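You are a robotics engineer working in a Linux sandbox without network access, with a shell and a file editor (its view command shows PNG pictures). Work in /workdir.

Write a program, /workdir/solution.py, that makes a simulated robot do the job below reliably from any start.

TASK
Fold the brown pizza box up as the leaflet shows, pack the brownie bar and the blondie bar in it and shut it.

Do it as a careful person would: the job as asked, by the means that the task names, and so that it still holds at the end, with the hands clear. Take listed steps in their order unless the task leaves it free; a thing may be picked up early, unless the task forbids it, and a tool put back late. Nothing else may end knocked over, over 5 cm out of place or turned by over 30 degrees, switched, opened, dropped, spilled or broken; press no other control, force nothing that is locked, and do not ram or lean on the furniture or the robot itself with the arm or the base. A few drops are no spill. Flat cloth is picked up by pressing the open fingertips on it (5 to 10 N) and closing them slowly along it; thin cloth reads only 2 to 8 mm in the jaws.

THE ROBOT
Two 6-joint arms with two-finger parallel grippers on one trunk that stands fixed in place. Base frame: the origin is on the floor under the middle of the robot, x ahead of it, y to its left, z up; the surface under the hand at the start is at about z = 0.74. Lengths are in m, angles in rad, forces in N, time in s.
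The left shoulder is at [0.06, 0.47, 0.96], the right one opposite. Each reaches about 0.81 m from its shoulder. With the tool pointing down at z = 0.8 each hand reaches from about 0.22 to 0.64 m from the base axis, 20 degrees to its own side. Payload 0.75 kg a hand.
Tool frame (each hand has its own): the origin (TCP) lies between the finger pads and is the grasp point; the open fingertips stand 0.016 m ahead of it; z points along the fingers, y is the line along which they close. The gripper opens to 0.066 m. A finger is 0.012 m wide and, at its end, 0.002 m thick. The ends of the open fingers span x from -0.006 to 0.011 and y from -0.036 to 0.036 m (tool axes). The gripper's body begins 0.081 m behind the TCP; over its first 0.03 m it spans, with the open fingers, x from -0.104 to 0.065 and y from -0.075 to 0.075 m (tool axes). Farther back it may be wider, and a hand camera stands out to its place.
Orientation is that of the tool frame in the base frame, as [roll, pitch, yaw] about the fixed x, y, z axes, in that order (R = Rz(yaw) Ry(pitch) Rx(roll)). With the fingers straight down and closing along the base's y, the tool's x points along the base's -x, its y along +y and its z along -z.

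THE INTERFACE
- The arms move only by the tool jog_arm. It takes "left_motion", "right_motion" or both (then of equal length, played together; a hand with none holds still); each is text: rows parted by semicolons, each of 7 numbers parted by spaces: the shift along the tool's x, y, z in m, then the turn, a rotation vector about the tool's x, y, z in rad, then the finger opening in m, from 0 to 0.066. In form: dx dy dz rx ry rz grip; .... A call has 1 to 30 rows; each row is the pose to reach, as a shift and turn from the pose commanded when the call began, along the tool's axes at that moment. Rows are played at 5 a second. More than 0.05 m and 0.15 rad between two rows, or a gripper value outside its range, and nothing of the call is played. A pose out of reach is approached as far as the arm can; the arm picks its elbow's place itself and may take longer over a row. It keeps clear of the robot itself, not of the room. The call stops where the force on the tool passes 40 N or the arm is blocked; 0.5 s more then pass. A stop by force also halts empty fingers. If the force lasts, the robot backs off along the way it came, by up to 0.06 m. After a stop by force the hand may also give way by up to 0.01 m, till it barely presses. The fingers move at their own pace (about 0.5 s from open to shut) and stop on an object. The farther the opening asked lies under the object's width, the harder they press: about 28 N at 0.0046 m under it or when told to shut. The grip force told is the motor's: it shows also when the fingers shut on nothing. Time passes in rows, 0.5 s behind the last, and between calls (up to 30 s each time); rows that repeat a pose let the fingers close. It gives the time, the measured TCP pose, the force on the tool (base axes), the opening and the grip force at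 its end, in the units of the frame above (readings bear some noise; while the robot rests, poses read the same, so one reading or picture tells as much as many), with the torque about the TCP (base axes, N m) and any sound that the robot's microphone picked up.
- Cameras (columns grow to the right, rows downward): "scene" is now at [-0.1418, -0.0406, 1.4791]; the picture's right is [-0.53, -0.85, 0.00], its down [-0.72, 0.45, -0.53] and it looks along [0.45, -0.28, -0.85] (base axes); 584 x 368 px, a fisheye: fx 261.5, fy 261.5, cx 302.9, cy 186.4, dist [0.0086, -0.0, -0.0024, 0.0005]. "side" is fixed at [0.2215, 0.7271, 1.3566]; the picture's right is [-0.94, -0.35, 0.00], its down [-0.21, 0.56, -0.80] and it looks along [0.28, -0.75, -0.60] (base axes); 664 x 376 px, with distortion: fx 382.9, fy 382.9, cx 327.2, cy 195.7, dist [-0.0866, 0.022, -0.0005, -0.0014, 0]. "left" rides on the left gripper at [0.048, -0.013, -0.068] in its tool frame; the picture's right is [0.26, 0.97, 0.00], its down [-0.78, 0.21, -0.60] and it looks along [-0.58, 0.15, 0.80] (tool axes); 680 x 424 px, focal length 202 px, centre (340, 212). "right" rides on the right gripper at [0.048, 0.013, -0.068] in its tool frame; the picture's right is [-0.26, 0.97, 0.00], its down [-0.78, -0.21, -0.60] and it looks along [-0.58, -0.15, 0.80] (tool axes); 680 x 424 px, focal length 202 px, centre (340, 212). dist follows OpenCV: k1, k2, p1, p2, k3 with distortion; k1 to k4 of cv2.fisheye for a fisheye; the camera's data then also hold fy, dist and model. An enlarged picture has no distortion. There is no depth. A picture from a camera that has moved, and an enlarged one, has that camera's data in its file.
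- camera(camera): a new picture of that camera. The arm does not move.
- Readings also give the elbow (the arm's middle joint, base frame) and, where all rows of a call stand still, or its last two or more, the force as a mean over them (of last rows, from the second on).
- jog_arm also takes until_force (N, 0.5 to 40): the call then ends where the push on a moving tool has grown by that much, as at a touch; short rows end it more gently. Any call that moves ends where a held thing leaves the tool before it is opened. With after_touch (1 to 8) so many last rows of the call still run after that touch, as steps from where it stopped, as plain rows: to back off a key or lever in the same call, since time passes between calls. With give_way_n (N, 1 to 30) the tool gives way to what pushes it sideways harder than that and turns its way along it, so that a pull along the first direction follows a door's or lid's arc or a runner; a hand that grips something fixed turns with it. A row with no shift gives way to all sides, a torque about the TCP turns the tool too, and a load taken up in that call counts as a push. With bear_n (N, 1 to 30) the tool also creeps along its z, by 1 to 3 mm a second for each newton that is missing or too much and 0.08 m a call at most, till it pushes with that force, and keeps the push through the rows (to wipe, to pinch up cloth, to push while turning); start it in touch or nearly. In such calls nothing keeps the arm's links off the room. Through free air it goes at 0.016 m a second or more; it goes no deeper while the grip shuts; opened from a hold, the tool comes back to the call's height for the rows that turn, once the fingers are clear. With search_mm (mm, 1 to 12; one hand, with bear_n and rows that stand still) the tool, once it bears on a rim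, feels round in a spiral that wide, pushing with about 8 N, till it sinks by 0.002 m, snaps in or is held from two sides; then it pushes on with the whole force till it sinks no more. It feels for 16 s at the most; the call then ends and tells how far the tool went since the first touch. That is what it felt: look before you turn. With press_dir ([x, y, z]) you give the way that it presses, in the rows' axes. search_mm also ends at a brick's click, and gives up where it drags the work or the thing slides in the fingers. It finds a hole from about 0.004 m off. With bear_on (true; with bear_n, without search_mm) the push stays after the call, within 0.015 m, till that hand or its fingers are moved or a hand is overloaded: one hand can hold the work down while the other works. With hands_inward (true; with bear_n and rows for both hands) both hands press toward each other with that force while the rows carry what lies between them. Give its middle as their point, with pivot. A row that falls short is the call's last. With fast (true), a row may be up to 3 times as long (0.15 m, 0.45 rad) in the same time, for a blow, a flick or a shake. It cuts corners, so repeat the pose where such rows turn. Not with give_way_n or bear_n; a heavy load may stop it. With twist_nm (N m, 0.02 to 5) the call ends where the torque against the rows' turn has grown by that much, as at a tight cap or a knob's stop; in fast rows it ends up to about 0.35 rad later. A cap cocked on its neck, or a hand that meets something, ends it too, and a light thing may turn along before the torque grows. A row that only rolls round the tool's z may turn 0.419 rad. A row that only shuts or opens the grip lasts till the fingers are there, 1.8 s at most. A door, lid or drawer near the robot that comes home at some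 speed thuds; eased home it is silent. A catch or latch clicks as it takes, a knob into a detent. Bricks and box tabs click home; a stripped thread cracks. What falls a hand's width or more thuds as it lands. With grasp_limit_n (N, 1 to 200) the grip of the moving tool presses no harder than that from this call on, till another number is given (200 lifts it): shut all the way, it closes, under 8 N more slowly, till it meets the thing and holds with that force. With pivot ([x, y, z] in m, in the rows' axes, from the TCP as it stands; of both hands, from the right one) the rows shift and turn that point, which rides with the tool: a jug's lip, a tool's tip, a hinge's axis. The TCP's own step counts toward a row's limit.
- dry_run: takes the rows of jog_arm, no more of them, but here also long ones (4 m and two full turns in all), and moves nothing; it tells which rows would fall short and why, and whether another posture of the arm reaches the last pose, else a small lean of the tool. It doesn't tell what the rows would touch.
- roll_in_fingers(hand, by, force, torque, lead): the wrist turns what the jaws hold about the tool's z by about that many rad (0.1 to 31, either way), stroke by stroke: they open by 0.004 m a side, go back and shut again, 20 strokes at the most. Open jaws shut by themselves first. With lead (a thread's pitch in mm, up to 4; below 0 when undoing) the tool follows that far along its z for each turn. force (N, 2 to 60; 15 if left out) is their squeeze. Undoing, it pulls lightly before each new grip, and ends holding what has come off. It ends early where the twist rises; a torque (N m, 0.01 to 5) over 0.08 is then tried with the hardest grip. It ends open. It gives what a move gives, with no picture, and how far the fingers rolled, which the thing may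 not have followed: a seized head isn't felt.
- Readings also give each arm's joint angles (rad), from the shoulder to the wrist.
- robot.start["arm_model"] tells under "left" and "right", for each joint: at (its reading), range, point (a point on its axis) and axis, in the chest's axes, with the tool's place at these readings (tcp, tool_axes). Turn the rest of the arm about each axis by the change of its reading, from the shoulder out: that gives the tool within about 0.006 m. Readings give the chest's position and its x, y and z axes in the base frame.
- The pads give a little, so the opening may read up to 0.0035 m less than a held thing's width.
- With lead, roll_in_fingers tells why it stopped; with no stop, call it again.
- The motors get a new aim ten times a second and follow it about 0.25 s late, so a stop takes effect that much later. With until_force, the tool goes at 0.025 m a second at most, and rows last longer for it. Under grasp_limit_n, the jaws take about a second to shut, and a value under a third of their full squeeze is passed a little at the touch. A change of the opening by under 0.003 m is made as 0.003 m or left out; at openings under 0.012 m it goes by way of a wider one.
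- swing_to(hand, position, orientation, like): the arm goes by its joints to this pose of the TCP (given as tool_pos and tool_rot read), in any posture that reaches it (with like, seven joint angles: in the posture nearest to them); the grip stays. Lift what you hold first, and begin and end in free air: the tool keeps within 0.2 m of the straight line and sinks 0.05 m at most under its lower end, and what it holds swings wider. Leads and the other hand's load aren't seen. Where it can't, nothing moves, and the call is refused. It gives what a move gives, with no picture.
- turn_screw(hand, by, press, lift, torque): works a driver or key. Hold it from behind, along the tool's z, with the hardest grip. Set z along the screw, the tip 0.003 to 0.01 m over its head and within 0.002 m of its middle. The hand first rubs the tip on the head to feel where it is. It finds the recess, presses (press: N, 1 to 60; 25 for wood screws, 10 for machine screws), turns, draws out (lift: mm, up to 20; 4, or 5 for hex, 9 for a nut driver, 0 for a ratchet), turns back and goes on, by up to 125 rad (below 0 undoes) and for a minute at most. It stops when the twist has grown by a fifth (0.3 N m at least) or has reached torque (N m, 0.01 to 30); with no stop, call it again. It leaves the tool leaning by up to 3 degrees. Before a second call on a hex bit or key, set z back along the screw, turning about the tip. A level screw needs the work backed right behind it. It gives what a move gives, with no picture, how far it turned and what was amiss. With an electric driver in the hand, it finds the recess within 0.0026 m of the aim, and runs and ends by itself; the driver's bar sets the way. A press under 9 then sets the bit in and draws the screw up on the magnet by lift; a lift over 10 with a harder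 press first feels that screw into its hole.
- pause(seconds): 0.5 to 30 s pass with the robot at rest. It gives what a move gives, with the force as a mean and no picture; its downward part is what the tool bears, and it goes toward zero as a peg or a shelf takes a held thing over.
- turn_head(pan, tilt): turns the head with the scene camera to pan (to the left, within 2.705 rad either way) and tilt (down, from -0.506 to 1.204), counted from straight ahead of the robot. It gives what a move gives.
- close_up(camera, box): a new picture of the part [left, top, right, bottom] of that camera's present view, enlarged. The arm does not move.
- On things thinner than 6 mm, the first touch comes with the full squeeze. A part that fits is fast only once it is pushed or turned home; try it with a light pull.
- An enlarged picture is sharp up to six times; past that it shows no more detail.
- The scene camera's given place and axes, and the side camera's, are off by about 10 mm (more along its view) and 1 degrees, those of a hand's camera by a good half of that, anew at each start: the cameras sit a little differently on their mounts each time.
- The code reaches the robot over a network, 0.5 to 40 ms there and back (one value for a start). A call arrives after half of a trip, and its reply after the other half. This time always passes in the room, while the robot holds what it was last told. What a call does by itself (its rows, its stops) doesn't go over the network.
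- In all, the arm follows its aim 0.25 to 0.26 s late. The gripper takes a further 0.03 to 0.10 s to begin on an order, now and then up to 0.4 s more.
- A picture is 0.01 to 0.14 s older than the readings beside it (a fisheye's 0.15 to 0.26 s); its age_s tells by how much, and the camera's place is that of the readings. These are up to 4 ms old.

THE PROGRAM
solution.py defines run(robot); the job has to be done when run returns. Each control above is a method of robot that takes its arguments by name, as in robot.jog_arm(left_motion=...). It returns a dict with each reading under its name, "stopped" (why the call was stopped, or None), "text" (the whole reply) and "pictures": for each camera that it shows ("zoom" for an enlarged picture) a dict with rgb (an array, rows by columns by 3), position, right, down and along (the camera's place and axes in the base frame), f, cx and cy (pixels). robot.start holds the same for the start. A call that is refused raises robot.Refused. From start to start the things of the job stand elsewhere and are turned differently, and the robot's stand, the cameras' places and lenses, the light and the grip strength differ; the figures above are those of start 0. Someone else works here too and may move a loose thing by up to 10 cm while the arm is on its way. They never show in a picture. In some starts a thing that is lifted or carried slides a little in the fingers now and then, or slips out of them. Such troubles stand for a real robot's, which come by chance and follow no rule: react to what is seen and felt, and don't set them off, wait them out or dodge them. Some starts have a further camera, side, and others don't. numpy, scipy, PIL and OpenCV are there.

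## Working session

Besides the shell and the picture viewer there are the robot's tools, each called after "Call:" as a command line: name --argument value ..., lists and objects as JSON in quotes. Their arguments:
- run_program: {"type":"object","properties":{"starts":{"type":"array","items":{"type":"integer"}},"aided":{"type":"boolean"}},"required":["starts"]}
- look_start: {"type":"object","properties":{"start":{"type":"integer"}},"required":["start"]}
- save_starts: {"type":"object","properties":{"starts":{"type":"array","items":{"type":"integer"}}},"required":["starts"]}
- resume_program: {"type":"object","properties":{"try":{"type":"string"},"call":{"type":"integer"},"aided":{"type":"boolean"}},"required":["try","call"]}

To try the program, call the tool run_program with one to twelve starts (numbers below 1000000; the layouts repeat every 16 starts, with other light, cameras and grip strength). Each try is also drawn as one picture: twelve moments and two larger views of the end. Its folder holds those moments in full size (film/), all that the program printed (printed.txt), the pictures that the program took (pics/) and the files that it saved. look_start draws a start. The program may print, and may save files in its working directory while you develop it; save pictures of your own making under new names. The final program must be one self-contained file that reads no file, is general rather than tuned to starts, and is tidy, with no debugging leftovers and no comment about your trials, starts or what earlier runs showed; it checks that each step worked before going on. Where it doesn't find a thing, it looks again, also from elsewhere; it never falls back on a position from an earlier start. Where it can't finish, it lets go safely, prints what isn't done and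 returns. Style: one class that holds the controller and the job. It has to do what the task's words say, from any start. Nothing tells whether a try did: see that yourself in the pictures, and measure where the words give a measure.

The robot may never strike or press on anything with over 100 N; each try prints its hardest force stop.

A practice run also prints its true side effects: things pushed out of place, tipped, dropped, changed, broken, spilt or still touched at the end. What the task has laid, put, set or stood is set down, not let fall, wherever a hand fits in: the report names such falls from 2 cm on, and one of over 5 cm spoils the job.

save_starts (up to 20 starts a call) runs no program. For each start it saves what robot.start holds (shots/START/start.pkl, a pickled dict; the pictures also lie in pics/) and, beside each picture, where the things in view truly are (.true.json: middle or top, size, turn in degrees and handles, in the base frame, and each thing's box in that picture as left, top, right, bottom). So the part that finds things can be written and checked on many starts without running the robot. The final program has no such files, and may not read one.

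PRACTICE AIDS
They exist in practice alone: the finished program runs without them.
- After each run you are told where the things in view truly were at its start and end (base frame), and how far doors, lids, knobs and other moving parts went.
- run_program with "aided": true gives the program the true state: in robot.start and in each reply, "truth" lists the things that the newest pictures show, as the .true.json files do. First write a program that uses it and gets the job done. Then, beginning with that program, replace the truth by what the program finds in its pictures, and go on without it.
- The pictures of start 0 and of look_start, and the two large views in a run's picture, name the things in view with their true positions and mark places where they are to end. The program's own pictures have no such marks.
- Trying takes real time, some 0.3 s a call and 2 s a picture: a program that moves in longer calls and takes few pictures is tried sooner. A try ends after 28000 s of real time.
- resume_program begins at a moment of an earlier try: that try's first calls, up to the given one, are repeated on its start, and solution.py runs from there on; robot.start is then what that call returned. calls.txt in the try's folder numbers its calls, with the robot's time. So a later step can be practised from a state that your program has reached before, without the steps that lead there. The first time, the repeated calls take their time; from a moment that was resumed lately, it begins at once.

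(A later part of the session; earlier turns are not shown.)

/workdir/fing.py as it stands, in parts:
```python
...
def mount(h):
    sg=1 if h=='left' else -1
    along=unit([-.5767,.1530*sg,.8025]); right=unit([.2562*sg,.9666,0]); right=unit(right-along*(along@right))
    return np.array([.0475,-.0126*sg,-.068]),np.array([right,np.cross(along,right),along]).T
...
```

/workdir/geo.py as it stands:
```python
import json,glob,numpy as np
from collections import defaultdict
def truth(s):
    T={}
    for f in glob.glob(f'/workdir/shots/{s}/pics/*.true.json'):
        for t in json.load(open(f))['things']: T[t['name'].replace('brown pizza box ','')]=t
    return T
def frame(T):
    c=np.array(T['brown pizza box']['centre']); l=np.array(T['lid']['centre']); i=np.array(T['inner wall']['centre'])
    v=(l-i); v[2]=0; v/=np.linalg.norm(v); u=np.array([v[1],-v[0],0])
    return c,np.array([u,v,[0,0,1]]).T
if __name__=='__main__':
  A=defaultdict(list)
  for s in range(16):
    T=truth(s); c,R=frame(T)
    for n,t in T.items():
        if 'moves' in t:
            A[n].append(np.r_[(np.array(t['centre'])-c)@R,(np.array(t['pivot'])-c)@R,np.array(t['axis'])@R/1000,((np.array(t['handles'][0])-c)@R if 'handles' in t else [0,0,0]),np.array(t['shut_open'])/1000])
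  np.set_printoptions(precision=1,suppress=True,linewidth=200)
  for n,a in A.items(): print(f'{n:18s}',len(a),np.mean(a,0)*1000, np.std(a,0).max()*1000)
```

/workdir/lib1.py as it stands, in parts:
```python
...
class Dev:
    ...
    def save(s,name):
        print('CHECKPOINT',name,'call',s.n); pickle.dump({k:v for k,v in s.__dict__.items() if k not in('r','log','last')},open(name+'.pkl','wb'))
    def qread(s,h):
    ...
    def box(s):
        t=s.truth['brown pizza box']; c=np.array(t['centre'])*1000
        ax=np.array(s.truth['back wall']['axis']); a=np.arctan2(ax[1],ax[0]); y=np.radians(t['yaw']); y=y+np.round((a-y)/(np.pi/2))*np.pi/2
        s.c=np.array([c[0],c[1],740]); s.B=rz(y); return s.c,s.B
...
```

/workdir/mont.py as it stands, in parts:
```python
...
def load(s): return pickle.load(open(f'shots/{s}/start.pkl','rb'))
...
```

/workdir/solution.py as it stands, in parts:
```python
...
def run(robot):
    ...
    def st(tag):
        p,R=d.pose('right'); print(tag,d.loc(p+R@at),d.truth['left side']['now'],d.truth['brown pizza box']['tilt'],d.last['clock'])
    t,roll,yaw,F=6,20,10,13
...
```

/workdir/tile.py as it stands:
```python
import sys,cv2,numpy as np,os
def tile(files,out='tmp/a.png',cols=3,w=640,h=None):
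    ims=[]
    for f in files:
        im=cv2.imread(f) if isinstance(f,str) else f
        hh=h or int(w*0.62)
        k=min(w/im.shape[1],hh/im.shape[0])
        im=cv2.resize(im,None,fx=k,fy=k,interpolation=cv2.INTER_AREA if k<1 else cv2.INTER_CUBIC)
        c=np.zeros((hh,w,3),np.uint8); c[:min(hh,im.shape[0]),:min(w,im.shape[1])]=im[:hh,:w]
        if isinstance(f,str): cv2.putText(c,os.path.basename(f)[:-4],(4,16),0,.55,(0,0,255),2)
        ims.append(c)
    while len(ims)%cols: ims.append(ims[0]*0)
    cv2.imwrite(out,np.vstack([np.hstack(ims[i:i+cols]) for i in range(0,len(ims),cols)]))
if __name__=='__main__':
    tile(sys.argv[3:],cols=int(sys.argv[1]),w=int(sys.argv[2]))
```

View /workdir/tmp/a.png

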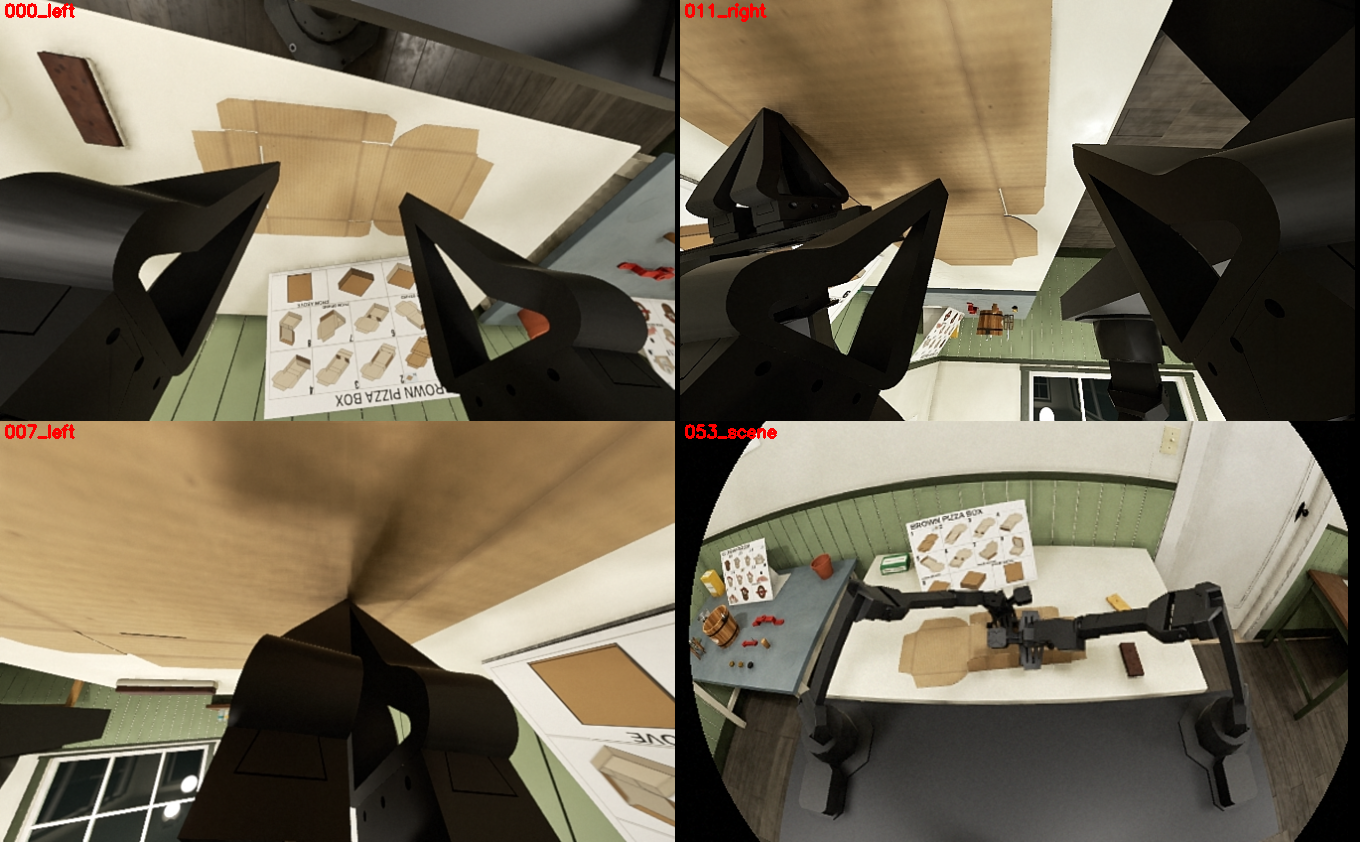

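```bash
cd /workdir
cat > job.py <<'EOF'
"""Folds a flat pizza box, packs two bars into it and shuts it.

Lengths are in mm and fold angles in degrees. The box's frame has its origin under the middle of
the floor panel, u across the blank (away from the robot), v toward the lid and z up.
"""
from types import SimpleNamespace

import cv2
import numpy as np
from scipy.ndimage import gaussian_filter1d, map_coordinates
from scipy.optimize import least_squares
from scipy.spatial.transform import Rotation

U, V, Z = np.eye(3)
NONE = np.zeros(3)
TABLE = 740.0

# The arms: joint ranges, and how the soft joints sag, stick and yield.
JOINT_LOW = np.array([-3.05, -1.81, 0.035, -3.05, -1.83, -3.05])
JOINT_HIGH = np.array([3.05, 1.22, 3.1, 3.05, 2.2, 3.05])
JOINT_SAG = np.array([0, 17, 11, 0, 2, 0]) * 1e-3
JOINT_STICK = np.array([6, 14, 8, 5, 5, 6]) * 1e-3
JOINT_STIFFNESS = np.array([75.0, 250, 240, 70, 90, 30])
FLANGE = np.array([[0.0, 0, 1], [0, 1, 0], [-1, 0, 0]])
OPEN = 66.0
TIP = np.array([1.5, 0, 16])

# The blank: panel -> (parent, outline). The outline's first and last corners lie on its hinge.
CARD = 1.8
PANELS = {
    'floor': (None, [(-91, -94.6), (91, -94.6), (91, 94.6), (-91, 94.6)]),
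    'front': ('floor', [(-91, -94.6), (-91, -146.6), (91, -146.6), (91, -94.6)]),
    'top': ('front', [(-88.5, -146.6), (-88.5, -151.3), (88.5, -151.3), (88.5, -146.6)]),
    'inner': ('top', [(-88.5, -151.3), (-85.5, -202.3), (-67, -202.3), (-66, -204.5), (-33, -204.5),
                      (-32, -202.3), (32, -202.3), (33, -204.5), (66, -204.5), (67, -202.3),
                      (85.5, -202.3), (88.5, -151.3)]),
    'back': ('floor', [(91, 94.6), (91, 146.7), (-91, 146.7), (-91, 94.6)]),
    'lid': ('back', [(87.6, 146.7), (87.6, 329.3), (-87.6, 329.3), (-87.6, 146.7)]),
    'flap': ('lid', [(83.5, 329.3), (71.5, 374.3), (-71.5, 374.3), (-83.5, 329.3)]),
    'far side': ('floor', [(91, -92.1), (143, -92.1), (143, 92.1), (91, 92.1)]),
    'far front ear': ('far side', [(93, -92.1), (93, -152.5), (131.5, -152.5), (141.5, -133), (141.5, -92.1)]),
    'far back ear': ('far side', [(141.5, 92.1), (141.5, 130), (131.5, 149), (93, 149), (93, 92.1)]),
    'far wing': ('lid', [(87.6, 151.5), (96, 153), (106, 159.5), (114, 168), (122, 181), (132.5, 201),
                         (132.5, 307.3), (87.6, 325)]),
}
PANELS.update({name.replace('far', 'near'): (parent.replace('far', 'near'), [(-u, v) for u, v in outline[::-1]])
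               for name, (parent, outline) in PANELS.items() if 'far' in name})
SIDES = {'near': -1, 'far': 1}


class Unfinished(Exception):
    """A step of the job could not be done."""


def sin(degrees):
    return np.sin(np.radians(degrees))


def cos(degrees):
    return np.cos(np.radians(degrees))


def unit(vector):
    return vector / np.linalg.norm(vector, axis=-1, keepdims=True)


def spin(vector):
    """The rotation matrix of a rotation vector."""
    return cv2.Rodrigues(np.asarray(vector, float))[0]


def turn(axis, degrees):
    return spin(axis * np.radians(degrees))


def spin_of(matrix):
    return Rotation.from_matrix(matrix).as_rotvec()


def tool_axes(fingers, closing):
    """The tool's axes with the fingers along one direction, closing as nearly as may be along another."""
    z = unit(np.asarray(fingers, float))
    y = unit(closing - z * (z @ closing))
    return np.column_stack([np.cross(y, z), y, z])


def forward(joints, sign):
    """The TCP, the tool's axes and the TCP's Jacobian (m per rad) of the arm on that side."""
    point, axes, hinges = np.array([60, 470.0 * sign, 960]), np.eye(3), []
    links = ((-sign * Z, NONE), (V, (60, 0, 300)), (V, (300, 0, 0)), (-sign * U, NONE), (V, NONE),
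             (-sign * U, (199.7, 0, 0)))
    for angle, (axis, link) in zip(joints - [0, 0, np.pi / 2, 0, 0, 0], links):
        hinges.append((axes @ axis, point))
        axes = axes @ spin(axis * angle)
        point = point + axes @ link
    directions, places = np.array(hinges).transpose(1, 0, 2)
    return point, axes @ FLANGE, np.cross(directions, point - places).T / 1000


def inverse(point, axes, sign, near):
    """The joint angles, nearest to the given ones, that put the tool there."""
    wrist = point - axes[:, 2] * 199.7 - [60, 470 * sign, 960]
    reach, upper, kink = np.linalg.norm(wrist), np.hypot(60, 300), np.arctan2(60, 300)
    if reach > upper + 298:
        raise Unfinished(f'a pose is out of reach {reach:.0f}')
    waist = -sign * np.arctan2(wrist[1], wrist[0])
    shoulder = np.arccos(wrist[2] / reach) - np.arccos((upper ** 2 + reach ** 2 - 9e4) / (2 * upper * reach)) - kink
    elbow = np.pi - np.arccos((upper ** 2 + 9e4 - reach ** 2) / (600 * upper)) + kink
    rest = (spin(-sign * waist * Z) @ spin((shoulder + elbow - np.pi / 2) * V)).T @ axes @ FLANGE.T
    postures = [np.array([waist, shoulder, elbow, -sign * np.arctan2(k * rest[1, 0], -k * rest[2, 0]),
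                          k * np.arccos(np.clip(rest[0, 0], -1, 1)), -sign * np.arctan2(k * rest[0, 1], k * rest[0, 2])])
                for k in (1, -1)]
    return min(postures, key=lambda joints: abs(joints - near).sum())


def project(view, points):
    """Pixel places of points given in the base frame; NaN behind the camera."""
    x, y, z = np.moveaxis((points - view.place) @ view.axes, -1, 0)
    z = np.where(z > 5, z, np.nan)
    x, y = x / z, y / z
    if view.fisheye is not None:
        radius = np.hypot(x, y) + 1e-9
        angle = np.arctan(radius)
        scale = angle * np.polyval([*view.fisheye[::-1], 1], angle ** 2) / radius
        x, y = x * scale, y * scale
    return np.stack([x, y], -1) * view.focal + view.centre


def sample(image, pixels):
    """A one-channel picture's values at pixel places; 0 outside it."""
    pixels = np.nan_to_num(pixels, nan=-9.0) - 0.5
    return map_coordinates(image, [pixels[..., 1], pixels[..., 0]], order=1)


def panel_poses(angles):
    """For each panel the rotation and shift that carry it from the flat blank to its folded place."""
    poses = {'floor': (np.eye(3), NONE)}
    for name, (parent, outline) in PANELS.items():
        if parent:
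            first, last = (np.array([*outline[k], CARD / 2]) for k in (0, -1))
            fold = turn(unit(first - last), angles.get(name, 0))
            axes, shift = poses[parent]
            poses[name] = axes @ fold, axes @ (first - fold @ first) + shift
    return poses


class PizzaBoxPacker:
    """Drives both arms through the whole job."""

    def __init__(self, robot):
        self.robot = robot
        self.reading = robot.start
        self.box = np.zeros(3)
        self.angles = {name: 0.0 for name in PANELS if name != 'floor'}
        self.left, self.right = self.arms = [self.new_arm('left', 1), self.new_arm('right', -1)]

    # ------------------------------------------------------------------ arms

    def new_arm(self, name, sign):
        arm = SimpleNamespace(name=name, sign=sign, offsets=np.zeros(6), mount=np.zeros(6), way=np.zeros(6),
                              force=NONE, grip=1000 * self.reading[name + '_grip_width'], rows=[])
        arm.aim = self.joints(arm)
        arm.sent = arm.aim - JOINT_SAG
        return arm

    def other(self, arm):
        return self.left if arm is self.right else self.right

    def call(self, control, **arguments):
        reply = getattr(self.robot, control)(**arguments)
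        if 'left_tool_pos' in reply:
            self.reading = reply
        return reply

    def joints(self, arm):
        """The joint angles as read, refined by the finer reading of the tool's pose."""
        axes = Rotation.from_euler('xyz', self.reading[arm.name + '_tool_rot']).as_matrix()
        coarse = np.delete(self.reading[arm.name + '_joint angles'], 2)
        return inverse(1000 * np.array(self.reading[arm.name + '_tool_pos']), axes, arm.sign, coarse)

    def box_frame(self, box=None):
        x, y, yaw = self.box if box is None else box
        return np.array([x, y, TABLE]), turn(Z, yaw)

    def pose(self, arm, tip=NONE, joints=None):
        """Where a point of the tool is, and the tool's axes, in the box's frame."""
        point, axes, _ = forward((self.joints(arm) if joints is None else joints) + arm.offsets, arm.sign)
        origin, frame = self.box_frame()
        return (point + axes @ tip - origin) @ frame, frame.T @ axes

    def solve(self, arm, point, axes, near=None):
        origin, frame = self.box_frame()
        near = arm.aim if near is None else near
        joints = inverse(origin + frame @ point, frame @ axes, arm.sign, near + arm.offsets) - arm.offsets
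        if (joints < JOINT_LOW).any() or (joints > JOINT_HIGH).any():
            raise Unfinished(f'a pose is beyond the joints {joints}')
        return joints

    def queue(self, arm, joints, grip, force):
        """Adds a row whose command makes up for the joints' sag and friction and adds a push."""
        arm.way = np.clip(arm.way + (joints - arm.aim) / 0.002, -1, 1)
        arm.aim, arm.grip, arm.force = joints, grip, force
        torque = forward(joints, arm.sign)[2].T @ self.box_frame()[1] @ force
        arm.rows.append((joints - JOINT_SAG + JOINT_STICK * arm.way + torque / JOINT_STIFFNESS, grip))

    def line(self, arm, point=None, axes=None, tip=TIP, grip=None, force=NONE, step=20.0, rows=1):
        """Queues a straight move of a point of the tool; what is left out stays as it is."""
        start, start_axes = self.pose(arm, tip, arm.aim)
        start_grip, start_force = arm.grip, arm.force
        shift = NONE if point is None else point - start
        twist = NONE if axes is None else spin_of(start_axes.T @ axes)
        widen = 0 if grip is None else grip - start_grip
        rows = int(np.ceil(max(rows, np.linalg.norm(shift) / step, np.linalg.norm(twist) / 0.08,
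                               np.linalg.norm(force - start_force) / 4)))
        for part in np.arange(1, rows + 1) / rows:
            now = start_axes @ spin(twist * part)
            self.queue(arm, self.solve(arm, start + shift * part - now @ tip, now), start_grip + widen * part,
                       start_force + (force - start_force) * part)

    def swing(self, arm, point, axes, tip=TIP, grip=None):
        """Queues a move by the joints through free air."""
        start = arm.aim
        goal = self.solve(arm, point - axes @ tip, axes, near=np.array([0, 0, 0, 0, 1.5, 0]))
        places = [forward(start + (goal - start) * part, arm.sign) for part in np.linspace(0, 1, 6)]
        effort = max(max(np.linalg.norm(b[0] - a[0]) / 28, np.linalg.norm(spin_of(a[1].T @ b[1])) / 0.09)
                     for a, b in zip(places, places[1:]))
        rows = int(5 * effort) + 1
        for part in np.arange(1, rows + 1) / rows:
            self.queue(arm, start + (goal - start) * part, arm.grip if grip is None else grip, NONE)

    def play(self, **options):
        """Plays the queued rows of both arms together; returns whether they ran to their end."""
        while any(arm.rows for arm in self.arms):
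            moving = [arm for arm in self.arms if arm.rows]
            count = min(30, max(len(arm.rows) for arm in moving))
            motions = {}
            for arm in moving:
                rows, arm.rows = (arm.rows + arm.rows[-1:] * count)[:count], arm.rows[count:]
                start, start_axes, _ = forward(arm.sent, arm.sign)
                texts = []
                for arm.sent, grip in rows:
                    point, axes, _ = forward(arm.sent, arm.sign)
                    row = (*(point - start) @ start_axes / 1000, *spin_of(start_axes.T @ axes),
                           np.clip(grip, 0, OPEN) / 1000)
                    texts.append(' '.join(f'{value:.6f}' for value in row))
                motions[arm.name + '_motion'] = '; '.join(texts)
            if self.call('jog_arm', **motions, **options)['stopped']:
                for arm in moving:
                    arm.aim, arm.rows, arm.force, arm.way = self.joints(arm), [], NONE, np.zeros(6)
                    arm.sent = arm.aim - JOINT_SAG
                return False
        return True

    def settle(self, *arms, tries=2):
        """Plays the rows, which end in free air, and corrects what the arms fell short by."""
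        goals = [arm.aim for arm in arms]
        pending = list(zip(arms, goals))
        for _ in range(tries):
            for arm, goal in pending:
                self.queue(arm, goal, arm.grip, NONE)
            self.play()
            for arm, _ in pending:
                reached = self.joints(arm)
                arm.sent, arm.aim = arm.sent + reached - arm.aim, reached
            pending = [(arm, goal) for arm, goal in pending
                       if np.linalg.norm(self.pose(arm, TIP)[0] - self.pose(arm, TIP, goal)[0]) > 1.5]
            if not pending:
                break

    def facing(self, arm, fingers, closing):
        """Tool axes with the jaws along that line and the camera on the shoulder's side."""
        axes = tool_axes(fingers, closing)
        return axes if axes[:, 0] @ self.homeward(arm) > 0 else axes @ turn(Z, 180)

    def homeward(self, arm):
        """The level direction from the box to an arm's shoulder, in the box's frame."""
        origin, frame = self.box_frame()
        return unit((np.array([60, 470 * arm.sign, TABLE]) - origin) @ frame)

    def rise(self, arm, height):
        point = self.pose(arm, TIP, arm.aim)[0]
        self.line(arm, point + Z * max(0, height - point[2]))

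    def travel(self, arm, point, axes, tip=TIP, grip=None, height=90):
        """Queues a move up, over the box and down to a pose."""
        self.rise(arm, height)
        self.swing(arm, point + Z * max(0, height - point[2]), axes, tip, grip)
        self.line(arm, point, axes, tip)

    def park(self, arm):
        origin, frame = self.box_frame()
        point = (np.array([320, 330 * arm.sign, TABLE + 260]) - origin) @ frame
        self.travel(arm, point, frame.T @ tool_axes(-Z, V), grip=arm.grip, height=130)

    # ---------------------------------------------------------------- seeing

    def camera_pose(self, arm, joints, offsets, mount):
        """A hand camera's place and its axes (right, down, along) in the base frame."""
        point, axes, _ = forward(joints + offsets, arm.sign)
        place, camera = self.camera_mount(arm, mount)
        return point + axes @ place, axes @ camera

    def camera_mount(self, arm, mount):
        axes = tool_axes((-0.5767, 0.153 * arm.sign, 0.8025), np.array([0.2562 * arm.sign, 0.9666, 0]))
        return (np.array([47.5, -12.6 * arm.sign, -68]) + mount[:3],
                spin(mount[3:]) @ np.column_stack([axes[:, 1], -axes[:, 0], axes[:, 2]]))

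    def view(self, picture):
        return SimpleNamespace(
            rgb=picture['rgb'].astype(np.float32), place=1000 * np.array(picture['position']),
            axes=np.column_stack([picture['right'], picture['down'], picture['along']]),
            focal=np.array([picture['f'], picture.get('fy', picture['f'])]),
            centre=np.array([picture['cx'], picture['cy']]),
            fisheye=picture['dist'] if picture.get('model') == 'fisheye' else None)

    def hand_view(self, arm):
        view = self.view(self.call('camera', camera=arm.name)['pictures'][arm.name])
        view.joints = self.joints(arm)
        view.place, view.axes = self.camera_pose(arm, view.joints, arm.offsets, arm.mount)
        return view

    # --------------------------------------------------------------- folding

    def hold(self, arm, u, v, force=25):
        """Presses the floor of the box on the table with shut fingers."""
        axes = self.facing(arm, -Z - 0.55 * arm.sign * V + 0.15 * U, U)
        self.travel(arm, np.array([u, v, 15.0]), axes, grip=0)
        self.settle(arm)
        self.line(arm, np.array([u, v, 4.0]), step=6)
        self.line(arm, force=-force * Z)
        self.play()

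    def let_go(self, arm, height=90):
        self.line(arm, rows=2)
        self.rise(arm, height)

    def hook(self, arm, inward, lean):
        """Tool axes and fingertip corner for catching an edge with the inside of the outer finger."""
        along = np.cross(Z, inward)
        along = along * np.sign(along @ self.homeward(arm))
        skew = unit(inward + 0.18 * along)
        fingers = unit(-Z * cos(lean) - np.cross(np.cross(skew, along), skew) * sin(lean) + 0.11 * skew)
        axes = self.facing(arm, fingers, unit(skew + 0.11 * Z))
        return axes, np.array([6.2 if axes[2, 0] < 0 else -3.3, -np.sign(axes[:, 1] @ inward) * OPEN / 2, 16])

    def pry(self, arm, edge, inward, radius, angle, lean=20):
        """Lifts a panel that lies flat by pushing on its edge and rising; tells whether the edge came along."""
        axes, corner = self.hook(arm, inward, lean)
        holder, push = self.other(arm), 14.0
        self.travel(arm, edge - 8 * inward + 12 * Z, axes, corner, OPEN)
        self.settle(arm, tries=1)
        self.line(arm, edge - 8 * inward - Z, tip=corner, step=5)
        self.line(arm, edge + 5 * inward - Z, tip=corner, step=3)
        self.play()
        arm.aim = self.joints(arm)
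        start, pressing = self.pose(arm, corner)[0], holder.force
        self.line(arm, force=push * inward - 2 * Z, rows=4)
        self.line(holder, force=pressing - 0.5 * push * inward, rows=4)
        for lifted in (1, 2, 4, 6, 9, 13, *range(17, angle + 1, 4)):
            goal = start + radius * ((1 - cos(lifted)) * inward + sin(lifted) * Z)
            self.line(arm, goal, tip=corner,
                      force=push * (cos(lifted) * inward - sin(lifted) * Z) + min(3, lifted / 8) * Z)
        self.play()
        caught = (self.pose(arm, corner)[0] - goal) @ inward < 15
        self.note('pry', arm, corner, goal)
        self.line(arm, goal + 2 * Z, tip=corner, rows=4)
        self.line(holder, force=pressing, rows=4)
        self.line(arm, edge - 10 * inward + goal[2] * Z, tip=corner)
        self.play()
        return caught

    def pry_until_up(self, arm, name, edge, inward, radius, angle, lean=20):
        for attempt in range(6):
            if self.pry(arm, edge + np.cross(Z, inward) * 6 * (attempt % 3), inward, radius, angle, lean):
                return
            self.locate(arm)
        raise Unfinished(f'the {name} would not come off the table')

    def fold_side(self, which, arm):
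        sign, v = SIDES[which], 40.0 * arm.sign
        inward, hinge = -sign * U, np.array([91.0 * sign, v, CARD / 2])
        self.hold(self.other(arm), -30 * sign, -0.8 * v)
        self.locate(self.other(arm))
        self.pry_until_up(arm, which + ' side', np.array([143.0 * sign, v, 0]), inward, 52, 41, lean=25)
        axes, corner = self.hook(arm, inward, 25)

        def wall(angle, radius):
            return hinge + radius * (sin(angle) * Z - cos(angle) * inward)

        def push(angle):
            return (sin(angle) * inward + cos(angle) * Z) * (0.8 + angle / 65)

        self.line(arm, wall(0, 60) + 2 * Z, tip=corner, step=10)
        self.settle(arm, tries=1)
        self.note('low', arm, corner)
        for angle in range(15, 85, 7):
            self.line(arm, wall(angle, 52) - Z * min(14, 6 + angle / 4) + inward, tip=corner, force=2 * inward, step=6)
        peak = 148
        for angle in np.linspace(90, peak, 8):
            self.line(arm, wall(angle, 38) - unit(push(angle)), tip=corner, force=push(angle))
        self.play()
        self.note('peak', arm, corner, wall(peak, 38))
        self.line(arm, wall(110, 38), tip=corner)
        self.line(arm, wall(75, 40), tip=corner)
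        self.rise(arm, 90)
        self.play()
        self.note('rest', arm, corner)

    def fold_ear(self, arm, which, end, peak):
        """Sweeps an ear round with the inner finger while the outer finger backs the side wall."""
        sign, toward = SIDES[which], arm.sign * V
        inward, hinge = -sign * U, np.array([91.0 * sign, 92.1 * arm.sign, 22])
        axes = self.facing(arm, -Z - 0.36 * toward, U)
        corner = np.array([-3.3, 0, 16])

        def place(angle, backing):
            finger = hinge + 40 * (cos(angle) * toward + sin(angle) * inward)
            finger -= (cos(angle) * inward - sin(angle) * toward) * np.interp(angle, (30, 100), (14, 1))
            grip = np.clip((finger - hinge) @ inward + backing, 0, OPEN)
            return dict(point=finger - inward * grip / 2, tip=corner, grip=grip)

        self.travel(arm, axes=axes, **place(-15, 0))
        self.settle(arm, tries=1)
        for angle in np.arange(-5, peak, 9):
            self.line(arm, **place(angle, np.interp(angle, (80, 110), (8, 1))))
        self.line(arm, **place(peak, 1), rows=3)
        self.play()
        self.note('ear', arm, corner, place(peak, 1)['point'])
        self.line(arm, **place(100, 8), rows=3)
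        self.line(arm, **place(70, 10), rows=2)
        self.rise(arm, 90)
        self.play()
        self.note('rest', arm, corner)

    def raise_front(self):
        arm = self.right
        self.pry_until_up(arm, 'front wall', np.array([0, -202.3, 0]), V, 54, 61, lean=8)
        self.note('pried', arm)
        axes = self.facing(arm, -Z + 0.55 * V, V)
        corner = TIP - V * np.sign(axes[1, 1]) * OPEN / 2
        self.line(arm, np.array([0, -212.0, 30]), axes, corner)
        self.line(arm, np.array([0, -210.0, 4]), tip=corner, step=10)
        self.settle(arm, tries=1)
        self.line(arm, np.array([0, -178.0, 7]), tip=corner, step=8)
        for angle in range(12, 91, 6):
            self.line(arm, np.array([0, -95.5 - 82 * cos(angle), 82 * sin(angle)]), tip=corner, force=V * angle / 70)
        self.play()
        self.note('front up', arm, corner)
        self.line(arm, np.array([0, -135.0, 75]), tip=corner)
        self.line(arm, np.array([0, -185.0, 75]), tip=corner)
        self.rise(arm, 135)
        self.play()
        self.note('rest', arm, corner)

    def roll_inner_wall(self):
        arm = self.right
        crease = np.array([0, -92.3, 53])

        def place(angle):
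            finger = crease + 38 * (sin(angle) * V + cos(angle) * Z)
            press = cos(angle) * V - sin(angle) * Z
            finger -= press * np.interp(angle, (0, 90, 180), (8, 2, 3))
            tilt = np.interp(angle, (90, 150), (15, 0))
            axes = self.facing(arm, sin(tilt) * V - cos(tilt) * Z, V)
            grip = np.clip((finger[1] + 96.5) / cos(tilt), 0, OPEN)
            return dict(point=finger - unit(V * cos(tilt) + Z * sin(tilt)) * grip / 2, axes=axes, grip=grip,
                        force=press * np.interp(angle, (0, 100, 130), (1.5, 2, 0)))

        self.swing(arm, np.array([0, -185.0, 135]), place(0)['axes'], grip=0)
        self.line(arm, np.array([0, -185.0, 60]))
        self.settle(arm, tries=1)
        for angle in range(45, 90, 9):
            self.line(arm, np.array([0, -103 - 88 * cos(angle), 88 * sin(angle)]), force=V)
        for angle in range(0, 171, 10):
            self.line(arm, **place(angle), rows=2)
            if angle % 30 == 0:
                self.play()
                self.note(f'roll {angle}', arm)
        self.line(arm, np.array([0, -92.5, 12]), grip=0, rows=4)
        self.line(arm, rows=4)
        self.play()
        self.note('pinch', arm)
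        self.line(arm, grip=30, rows=3)
        self.rise(arm, 90)
        self.play()
        self.note('rest', arm)
EOF
cat > dev.py <<'EOF'
"""dev harness: truth, checkpoints"""
import pickle,sys,time,os,traceback
from job import *
np.set_printoptions(precision=1,suppress=True,linewidth=220)
def nm(n):
    n=n.replace('brown pizza box ','').replace('left','near').replace('right','far').replace('lid wing','wing').replace('lid flap','flap')
    return {'front wall':'front','wall top':'top','inner wall':'inner','back wall':'back'}.get(n,n)
SHORT=lambda n:''.join(w[0] for w in n.split()).upper() if ' ' in n else n
class Dev(PizzaBoxPacker):
    TRUTH=True
    def __init__(s,robot,state=None):
        s.n=0; s.truth={}; s.shots=[]; s.shown={}
        super().__init__(robot); s.absorb(robot.start)
        if state:
            s.__dict__.update(pickle.load(open('/workdir/runs/'+state+'.pkl','rb'))); s.shown={}; s.absorb(robot.start)
    def absorb(s,r):
        for t in r.get('truth') or []: s.truth[nm(t['name'])]=t
    def call(s,control,**a):
        s.n+=1; r=super().call(control,**a); s.absorb(r)
        if r.get('stopped'): print('STOPPED',r['stopped'])
        if r.get('sound'): print('SOUND',r['sound'])
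        if control=='jog_arm' and ('short' in r.get('text','') or 'clear' in r.get('text','')): print('TEXT',r['text'][:300])
        return r
    def save(s,name):
        print('CHECKPOINT',name,'call',s.n,'t',s.reading['clock'],flush=True)
        pickle.dump({k:v for k,v in s.__dict__.items() if k not in('robot','reading','shots')},open(name+'.pkl','wb'))
    def true_box(s):
        t=s.truth['brown pizza box']; y=t['yaw']; a=None
        for n in('back','front'):
            if n in s.truth and a is None:
                ax=s.truth[n]['axis']; a=np.degrees(np.arctan2(ax[1],ax[0])); a=(a+90)%180-90
        y=y+90*np.round((a-y)/90)
        if abs(a-y)<.6: y=a
        return np.array([t['centre'][0]*1000,t['centre'][1]*1000,y])
    def true_angles(s): return {n:s.truth[n]['now'] for n in PANELS if n in s.truth and 'now' in s.truth[n]}
    def hand_view(s,arm):
        v=super().hand_view(arm)
        if s.truth:
            w=SimpleNamespace(**v.__dict__); w.rgb=v.rgb.astype(np.uint8)
            pickle.dump(dict(view=w,arm=arm.name,box=s.true_box(),angles=s.true_angles(),est=s.box.copy(),est_angles=dict(s.angles),truth=dict(s.truth),offsets=arm.offsets,mount=arm.mount),open(f'view{s.n:03d}.pkl','wb'))
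        return v
    def locate(s,arm,*a,**k):
        s.hand_view(arm); s.box=s.true_box(); s.angles.update(s.true_angles())
    def note(s,tag,arm=None,tip=TIP,goal=None):
        o=[tag]
        if arm is not None:
            p=s.pose(arm,tip)[0]; o+=[p] if goal is None else ['err',p-goal]
        if s.truth:
            A=s.true_angles(); o.append(' '.join(f'{SHORT(k)}={v:.0f}' for k,v in A.items() if abs(v-s.shown.get(k,0))>1.5))
            s.shown.update({k:v for k,v in A.items() if abs(v-s.shown.get(k,0))>1.5})
            d=s.true_box()-s.box
            if abs(d).max()>1.4: o+=['BOX',d]
            if s.truth['brown pizza box'].get('tilt'): o+=['TILT',s.truth['brown pizza box']['tilt']]
        print(*o,flush=True)
EOF
python3 - <<'EOF'
import json
T=json.load(open('/workdir/shots/8/pics/000_side.true.json'))['things']
for t in T:
    if any(k in t['name'] for k in('back wall','flap','brownie')) or t['name']=='brown pizza box': print(t)
import pickle
d=pickle.load(open('/workdir/shots/8/start.pkl','rb')); print(d.keys()); print({k:v for k,v in d['pictures']['scene'].items() if k!='rgb'});print({k:v for k,v in d['pictures']['left'].items() if k!='rgb'})
EOF
```

```text
{'name': 'brown pizza box', 'centre': [0.431, 0.024, 0.741], 'size': [0.182, 0.189, 0.002], 'yaw': 6.0, 'tilt': 0, 'foot_top_z': [0.74, 0.742], 'box': [275, 158, 366, 236]}
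{'name': 'brownie bar', 'centre': [0.35, -0.322, 0.75], 'size': [0.121, 0.051, 0.02], 'yaw': 3.0, 'tilt': 0, 'foot_top_z': [0.74, 0.76], 'box': [328, 297, 378, 343]}
{'name': 'brown pizza box back wall', 'centre': [0.419, 0.144, 0.741], 'moves': 'turns', 'axis': [1.0, 0.1, 0.0], 'pivot': [0.422, 0.118, 0.741], 'now': -0.0, 'shut_open': [90.0, 0.0], 'box': [268, 146, 331, 183]}
dict_keys(['stopped', 'text', 'clock', 'left_tool_pos', 'left_tool_rot', 'left_force', 'left_torque', 'left_grip_width', 'left_grip_force', 'left_joint angles', 'left_elbow', 'right_tool_pos', 'right_tool_rot', 'right_force', 'right_torque', 'right_grip_width', 'right_grip_force', 'right_joint angles', 'right_elbow', 'chest position', 'chest axes', 'head pan, tilt', 'pictures', 'arm_model'])
{'position': array([-0.1229, -0.0142,  1.4886]), 'right': array([-0.1664, -0.9861,  0.    ]), 'down': array([-0.7696,  0.1299, -0.6252]), 'along': array([ 0.6164, -0.104 , -0.7805]), 'f': 261.5, 'cx': 302.9, 'cy': 186.4, 'fy': 261.5, 'dist': array([ 0.0086, -0.    , -0.0024,  0.0005]), 'model': 'fisheye', 'age_s': 0.165}
{'position': array([0.24  , 0.0164, 1.1055]), 'right': array([-0.251 ,  0.9678,  0.023 ]), 'down': array([0.7834, 0.189 , 0.5921]), 'along': array([ 0.5686,  0.1666, -0.8056]), 'f': 202.2, 'cx': 340.0, 'cy': 212.0, 'age_s': 0.048}
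```

```bash
cd /workdir && python3 - <<'EOF'
s=open('job.py').read()
s=s.replace('''class PizzaBoxPacker:
''','''def blank_map():
    """The number of the panel at each place of the flat blank, at half a mm a cell; 0 beside it."""
    cells = np.zeros((1600, 800), np.uint8)
    for number, (_, outline) in enumerate(PANELS.values(), 1):
        cv2.fillPoly(cells, [np.int32((np.array(outline) + (200, 400)) * 32 - 8)], number, shift=4)
    return cells


def blank_edges():
    """Points along the blank's cuts and creases: panel number, place, direction and whether a crease."""
    rows = []
    for number, (name, (parent, outline)) in enumerate(PANELS.items()):
        hinges = [np.array([line[0], line[-1]]) for owner, line in PANELS.values() if owner == name]
        corners = np.array(outline, float)
        for k, (first, last) in enumerate(zip(corners, np.roll(corners, -1, 0))):
            count = int(np.linalg.norm(last - first) / 5)
            for part in (np.arange(count) + 1) / (count + 1):
                place = first + (last - first) * part
                if not any((place > hinge.min(0) - 3).all() and (place < hinge.max(0) + 3).all() for hinge in hinges):
                    rows.append((number, *place, CARD / 2, *unit(last - first), 0, parent and k == len(corners) - 1))
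    rows = np.array(rows, float)
    return SimpleNamespace(panel=rows[:, 0].astype(int), place=rows[:, 1:4], along=rows[:, 4:7], crease=rows[:, 7] > 0)


BLANK, EDGES = blank_map(), blank_edges()
PARENTS = np.array([list(PANELS).index(parent or name) for name, (parent, _) in PANELS.items()])


def blank_panel(places):
    """The panel's number (from 1) at places of the flat blank."""
    cells = np.clip(np.nan_to_num((places[..., :2] + (200, 400)) * 2), 0, (799, 1599)).astype(int)
    return BLANK[cells[..., 1], cells[..., 0]]


def first_panel(poses, eye, points):
    """Which panel the rays from the eye through points meet first (-1: none), and how far behind them."""
    rays, lengths = unit(points - eye), np.linalg.norm(points - eye, axis=-1)
    panel, depth = np.full(len(points), -1), np.full(len(points), np.inf)
    for number, (axes, shift) in enumerate(zip(*poses)):
        start, ways = (eye - shift) @ axes, rays @ axes
        far = (CARD / 2 - start[2]) / np.where(abs(ways[:, 2]) > 1e-6, ways[:, 2], 1e-6)
        hit = (far > 0) & (far < depth) & (blank_panel(start + ways * far[:, None]) == number + 1)
        panel[hit], depth[hit] = number, far[hit]
    return panel, depth - lengths


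def peaks(scores, offsets, floor):
    """For each row of scores, where its best lies and whether that is a clear inner peak."""
    best = scores.argmax(1)
    return offsets[best], (scores.max(1) > floor) & (best > 0) & (best < len(offsets) - 1)


def across(pixels, ahead, seen):
    """The distances of seen places from the lines through pixels and the pixels ahead of them."""
    way, gap = unit(ahead - pixels), seen - pixels
    return np.nan_to_num(gap[:, 0] * way[:, 1] - gap[:, 1] * way[:, 0])


class PizzaBoxPacker:
''')
s=s.replace('''def panel_poses(angles):
    """For each panel the rotation and shift that carry it from the flat blank to its folded place."""
    poses = {'floor': (np.eye(3), NONE)}
''','''def panel_poses(box, angles):
    """The rotations and the shifts that carry the panels from the flat blank to the base frame."""
    poses = {'floor': (turn(Z, box[2]), np.array([box[0], box[1], TABLE]))}
''').replace('''            poses[name] = axes @ fold, axes @ (first - fold @ first) + shift
    return poses
''','''            poses[name] = axes @ fold, axes @ (first - fold @ first) + shift
    return [np.array(part) for part in zip(*poses.values())]
''')
s=s.replace('''    # --------------------------------------------------------------- folding
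''','''    def match_edges(self, view, box, angles, reach):
        """Finds the box's visible edges in a view, each within so many pixels of where it should be."""
        poses = axes, shifts = panel_poses(box, angles)
        own = axes[EDGES.panel]
        points = np.einsum('nij,nj->ni', own, EDGES.place) + shifts[EDGES.panel]
        along = np.einsum('nij,nj->ni', own, EDGES.along)
        rays = points - view.place
        pixel = np.linalg.norm(rays, axis=1, keepdims=True) / view.focal[0]
        sideways = unit(np.cross(rays, along))
        sideways *= np.sign(np.sum(sideways * np.cross(along, own[:, :, 2]), 1, keepdims=True) + 1e-9)
        (inner, inner_gap), (outer, outer_gap) = (first_panel(poses, view.place, points + k * sideways * (2.5 * pixel + 1.2))
                                                  for k in (-1, 1))
        faces = axes[:, :, 2] * np.sign(np.sum((view.place - shifts) * axes[:, :, 2], 1, keepdims=True))
        level = (outer >= 0) & (np.sum(faces[outer] * faces[EDGES.panel], 1) > cos(10)) & (abs(outer_gap) < 12)
        joined = EDGES.crease & (outer == PARENTS[EDGES.panel])
        usable = (inner == EDGES.panel) & (joined | (outer_gap > -2) & ~level)
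        usable &= np.linalg.norm(np.cross(unit(rays), along), axis=1) > 0.3
        outline = own[:, :, 2] * np.sign(np.sum(sideways * own[:, :, 2], 1, keepdims=True))
        skin = CARD / 2 * np.where(joined[:, None], unit(faces[EDGES.panel] + faces[outer] + 1e-9), outline)

        offsets = np.arange(-reach - 4, reach + 4.1, 0.5)
        lines = (points + skin)[:, None] + (sideways * pixel)[:, None] * offsets[:, None]
        pixels = project(view, lines[:, :, None] + along[:, None, None] * np.array([-2, 0, 2])[:, None])
        red, blue = (sample(view.rgb[..., k], pixels) + 4 for k in (0, 2))
        lit = gaussian_filter1d(1.0 * (red.min(2) < 45), 2, axis=1) < 0.02
        light, brown = np.log(red).mean(2), np.log(red / blue).mean(2)
        rim = -gaussian_filter1d(brown, 2, axis=1, order=1) * 16
        groove = gaussian_filter1d(light, 4, axis=1, order=2) * 200
        shade = abs(gaussian_filter1d(light, 2, axis=1, order=1)) * 30
        scores = np.where((outer < 0)[:, None], rim, np.where(level[:, None], groove, shade)) * lit
        usable &= lit[:, len(offsets) // 2]
        found, clear = peaks(scores[:, 8:-8] * np.exp(-0.5 * (offsets[8:-8] / reach) ** 2), offsets[8:-8], 0.3)
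        clear &= usable
        return SimpleNamespace(
            panel=EDGES.panel[clear], along=EDGES.along[clear], expected=np.bincount(EDGES.panel[usable], minlength=len(PANELS)),
            place=(EDGES.place + np.einsum('nji,nj->ni', own, skin))[clear],
            seen=project(view, points + skin + sideways * pixel * found[:, None])[clear])

    def fit(self, view, spreads, reaches):
        """Fits the box to a view. Spreads tell how far the box, the camera and the named folds may be off."""
        folds = [name for name in spreads if name in PANELS]
        spread = np.array([*spreads['box'], *np.repeat(spreads['camera'], 3), *(spreads[name] for name in folds)])

        def state(change):
            change = change * spread
            moved = SimpleNamespace(**{**vars(view), 'place': view.place + change[3:6],
                                       'axes': spin(np.radians(change[6:9])) @ view.axes})
            return moved, self.box + change[:3], {**self.angles, **{
                name: self.angles[name] + more for name, more in zip(folds, change[9:])}}

        def misses(change):
            moved, box, angles = state(change)
            axes, shifts = (part[edges.panel] for part in panel_poses(box, angles))
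            pixels, ahead = (project(moved, np.einsum('nij,nj->ni', axes, places) + shifts)
                             for places in (edges.place, edges.place + edges.along))
            return across(pixels, ahead, edges.seen)

        change = np.zeros(len(spread))
        for reach in reaches:
            edges = self.match_edges(*state(change), reach)
            for scale in (reach / 2, reach / 4):
                miss = misses(change)
                weight = 0.5 / (scale * np.sqrt(1 + (miss / scale) ** 2))
                slopes = np.array([(misses(change + step) - miss) * 100 * weight for step in np.eye(len(spread)) / 100])
                doubt = np.linalg.inv(slopes @ slopes.T + np.eye(len(spread)))
                change = change - doubt @ (slopes @ (miss * weight) + change)
        moved, box, angles = state(change)
        good = np.bincount(edges.panel[abs(misses(change)) < 1.2], minlength=len(PANELS))
        return SimpleNamespace(view=moved, box=box, angles=angles, good=good, expected=edges.expected,
                               sure=good.sum() > max(50, 0.5 * edges.expected.sum()),
                               doubt=dict(zip(['x', 'y', 'yaw', *range(6), *folds], np.sqrt(np.diag(doubt)) * spread)))

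    def top_view(self, view, height=0):
        """The table as seen from above, at 4 mm a cell; rows run along y and columns along x."""
        x, y = np.meshgrid(np.arange(0, 1000, 4.0), np.arange(-700, 800, 4.0))
        pixels = project(view, np.dstack([x, y, np.full_like(x, TABLE + height)]))
        return np.dstack([sample(view.rgb[..., k], pixels) for k in range(3)])

    def table_colours(self, top):
        """How light and how brown and red each cell is, against the bare table."""
        bright = top[top[..., 2] > np.percentile(top[100:280, 50:170, 2], 60)]
        red, green, blue = np.moveaxis((top + 3) / np.median(bright, 0), -1, 0)
        return red, np.log(red / blue), np.log(red / green)

    def find_blank(self, view):
        """The place and turn at which the flat blank best covers what is brown in a view."""
        light, brown, _ = self.table_colours(self.top_view(view))
        evidence = np.float32(np.clip((brown - 0.25) * 6, -1, 1) * (light > 0.4))
        grid = np.dstack(np.meshgrid(*[np.arange(-400, 401, 4.0)] * 2))
        padded = cv2.copyMakeBorder(evidence, *[100] * 4, cv2.BORDER_CONSTANT)
        found = []
        for yaw in range(-90, 91, 2):
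            shape = np.float32(blank_panel(grid @ turn(Z, yaw)[:2, :2]) > 0)
            _, score, _, (column, row) = cv2.minMaxLoc(cv2.matchTemplate(padded, shape, cv2.TM_CCORR))
            found.append((score / shape.sum(), 4.0 * column, 4.0 * row - 700, yaw))
        score, *box = max(found)
        return np.array(box) if score > 0.3 else None

    def finger_outline(self):
        """Points on the open fingertips' outline in the tool's frame, their directions and their side."""
        rows = []
        for side in (-1, 1):
            near, far = np.array([6.17, OPEN / 2, 16]), np.array([-3.26, OPEN / 2, 16])
            outer, back = np.array([0.206, 0.435, -1]), np.array([-0.377, 0.11, -1])
            for first, last, count in ((near + 2.9 * V + 28 * outer, near + 2.9 * V + 1.5 * outer, 14),
                                       (near - 1.4 * U, far + 1.4 * U, 8), (far + 1.5 * back, far + 40 * back, 14)):
                rows += [(*place * (1, side, 1), *unit(last - first) * (1, side, 1), side)
                         for place in np.linspace(first, last, count)]
        rows = np.array(rows)
        return rows[:, :3], rows[:, 3:6], rows[:, 6:]

    def find_fingers(self, arm, views):
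        """Finds the fingertips in a hand's pictures; returns their miss as a function of the camera's mount."""
        places, along, side = self.finger_outline()
        bright = np.minimum(np.max([view.rgb[..., 0] for view in views], 0), 160)

        def outline(mount, shifts=NONE):
            place, axes = self.camera_mount(arm, mount)
            view = SimpleNamespace(**{**vars(views[0]), 'place': place, 'axes': axes})
            pixels, ahead = project(view, places - shifts), project(view, places + along - shifts)
            return pixels, ahead, unit(ahead - pixels)[..., ::-1] * (-1, 1) * side

        shifts = np.stack(np.meshgrid(*[np.arange(-18, 19, 1.5)] * 3), -1).reshape(-1, 1, 3)
        pixels, _, normals = outline(np.zeros(6), shifts)
        contrast = sample(bright, pixels + 3 * normals) - sample(bright, pixels - 3 * normals)
        mount = np.append(shifts[contrast.sum(1).argmax(), 0], NONE)
        for reach in (5, 3, 2):
            pixels, _, normals = outline(mount)
            offsets = np.arange(-reach - 3, reach + 3.1, 0.25)
            profile = sample(bright, pixels[:, None] + normals[:, None] * offsets[:, None])
            found, clear = peaks(gaussian_filter1d(profile, 3, axis=1, order=1)[:, 12:-12], offsets[12:-12], 3)
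            seen = pixels + normals * found[:, None]

            def misses(mount):
                return across(*outline(mount)[:2], seen)[clear]

            mount = least_squares(lambda mount: np.append(misses(mount), mount[3:] * 50), mount, loss='soft_l1',
                                  f_scale=0.4, x_scale='jac').x
        if np.sum(abs(misses(mount)) < 1) < 40:
            raise Unfinished(f'the {arm.name} camera does not show its fingertips')
        arm.mount, arm.finger_misses = mount, misses

    def calibrate(self, sights):
        """Finds the joints' offsets, the cameras' mounts and the box's place from views of the flat blank."""
        def misses(values):
            origin, frame = self.box_frame(values[24:])
            rows = []
            for arm, (offsets, mount) in zip(self.arms, values[:24].reshape(2, 2, 6)):
                rows += [offsets / 0.035, mount / np.repeat((5, 0.01), 3), arm.finger_misses(mount)]
                for joints, seen_place, seen_axes in sights[arm.name]:
                    place, axes = self.camera_pose(arm, joints, offsets, mount)
                    rows += [(place + 100 * axes[:, 2] - origin - frame @ (seen_place + 100 * seen_axes[:, 2])) / 0.7,
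                             spin_of(axes.T @ frame @ seen_axes) / 0.003]
            return np.concatenate(rows)

        start = np.concatenate([part for arm in self.arms for part in (arm.offsets, arm.mount)] + [self.box])
        result = least_squares(misses, start, loss='soft_l1', f_scale=1.5, x_scale='jac', max_nfev=12)
        for arm, (offsets, mount) in zip(self.arms, result.x[:24].reshape(2, 2, 6)):
            arm.offsets, arm.mount = offsets, mount
        self.box = result.x[24:]
        return result

    def scene_view(self):
        return self.view(self.call('camera', camera='scene')['pictures']['scene'])

    def survey(self):
        for arm in self.arms:
            arm.grip = OPEN
            self.park(arm)
        self.settle(*self.arms, tries=1)
        self.call('turn_head', pan=0.05, tilt=0.95)
        self.call('pause', seconds=0.5)
        self.box = self.find_blank(self.scene_view())

    def sight_blank(self):
        sights = {}
        for arm in self.arms:
            sights[arm.name], views = [], []
            origin, frame = self.box_frame()
            home = self.homeward(arm)
            centre = (np.array([390, 20, TABLE]) - origin) @ frame
            for back, aside, height, lean, roll in ((40, 0, 190, 0, 0), (90, 50, 130, 15, 40), (30, -60, 120, 15, -40),
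                                                    (120, -30, 110, 30, -20), (0, 40, 100, 25, 10), (130, 0, 120, -5, 0)):
                axes = self.facing(arm, -Z * cos(lean) - home * sin(lean), np.cross(Z, home)) @ turn(Z, roll)
                self.swing(arm, centre + back * home + aside * np.cross(Z, home) + height * Z, axes, grip=OPEN)
                self.settle(arm, tries=1)
                views.append(self.hand_view(arm))
            self.park(arm)
            self.play()
            self.find_fingers(arm, views)
            for view in views:
                view.place, view.axes = self.camera_pose(arm, view.joints, arm.offsets, arm.mount)
                fit = self.fit(view, {'box': (0, 0, 0), 'camera': (25, 4)}, (40, 30, 20, 12, 6, 3, 2))
                self.note(f'{fit.good.sum()} of {fit.expected.sum()}')
                if fit.sure:
                    sights[arm.name].append((view.joints, (fit.view.place - origin) @ frame, frame.T @ fit.view.axes))
        return sights

    # --------------------------------------------------------------- folding
''')
open('job.py','w').write(s)
EOF
cat > vis.py <<'EOF'
from dev import *
from tile import tile
import glob
class Fake:
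    def __init__(s,n=8): s.start=pickle.load(open(f'/workdir/shots/{n}/start.pkl','rb'))
def draw(J,view,box,angles,reach=2,k=2):
    im=cv2.resize(view.rgb.astype(np.uint8)[:,:,::-1],None,fx=k,fy=k,interpolation=cv2.INTER_CUBIC)
    e=J.match_edges(view,box,angles,reach); A,S=panel_poses(box,angles)
    P=project(view,np.einsum('nij,nj->ni',A[e.panel],e.place)+S[e.panel])
    for p,q in zip(P,e.seen):
        if np.isfinite(p).all(): cv2.circle(im,tuple(int(x) for x in p*k),1,(255,0,0) if np.linalg.norm(p-q)<1.2 else (0,0,255),-1)
    return im
EOF
cat > t4.py <<'EOF'
from vis import *
from geo import truth,frame
ims=[]
for n in range(16):
    J=PizzaBoxPacker(Fake(n)); P=J.robot.start['pictures']; t=time.time()
    J.box=J.find_blank(J.view(P['scene'])); c,B=frame(truth(n)); t1=time.time()-t
    v=J.view(P['left']); t=time.time(); f=J.fit(v,{'box':(0,0,0),'camera':(25,4)},(40,30,20,12,6,3,2))
    print(n,J.box-[c[0]*1000,c[1]*1000,np.degrees(np.arctan2(B[1,0],B[0,0]))],'%.1f %.1f'%(t1,time.time()-t),f.good.sum(),f.expected.sum(),f.sure,f.view.place-v.place)
    if n<4: ims.append(draw(J,f.view,f.box,f.angles)[:600,200:1200])
tile(ims,cols=2,w=900,h=540)
EOF
python3 t4.py
```

```text
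0 [ -3.  -17.    0.7] 0.3 0.3 411 443 True [ -7.6 -22.4  -5. ]Traceback (most recent call last):
  File "/workdir/t4.py", line 5, in <module>
    J=PizzaBoxPacker(Fake(n)); P=J.robot.start['pictures']; t=time.time()
  File "/workdir/job.py", line 213, in __init__
    self.left, self.right = self.arms = [self.new_arm('left', 1), self.new_arm('right', -1)]
                                         ~~~~~~~~~~~~^^^^^^^^^^^
  File "/workdir/job.py", line 220, in new_arm
    arm.aim = self.joints(arm)
              ~~~~~~~~~~~^^^^^
  File "/workdir/job.py", line 237, in joints
    return inverse(1000 * np.array(self.reading[arm.name + '_tool_pos']), axes, arm.sign, coarse)
  File "/workdir/job.py", line 105, in inverse
    raise Unfinished(f'a pose is out of reach {reach:.0f}')
job.Unfinished: a pose is out of reach 605
```

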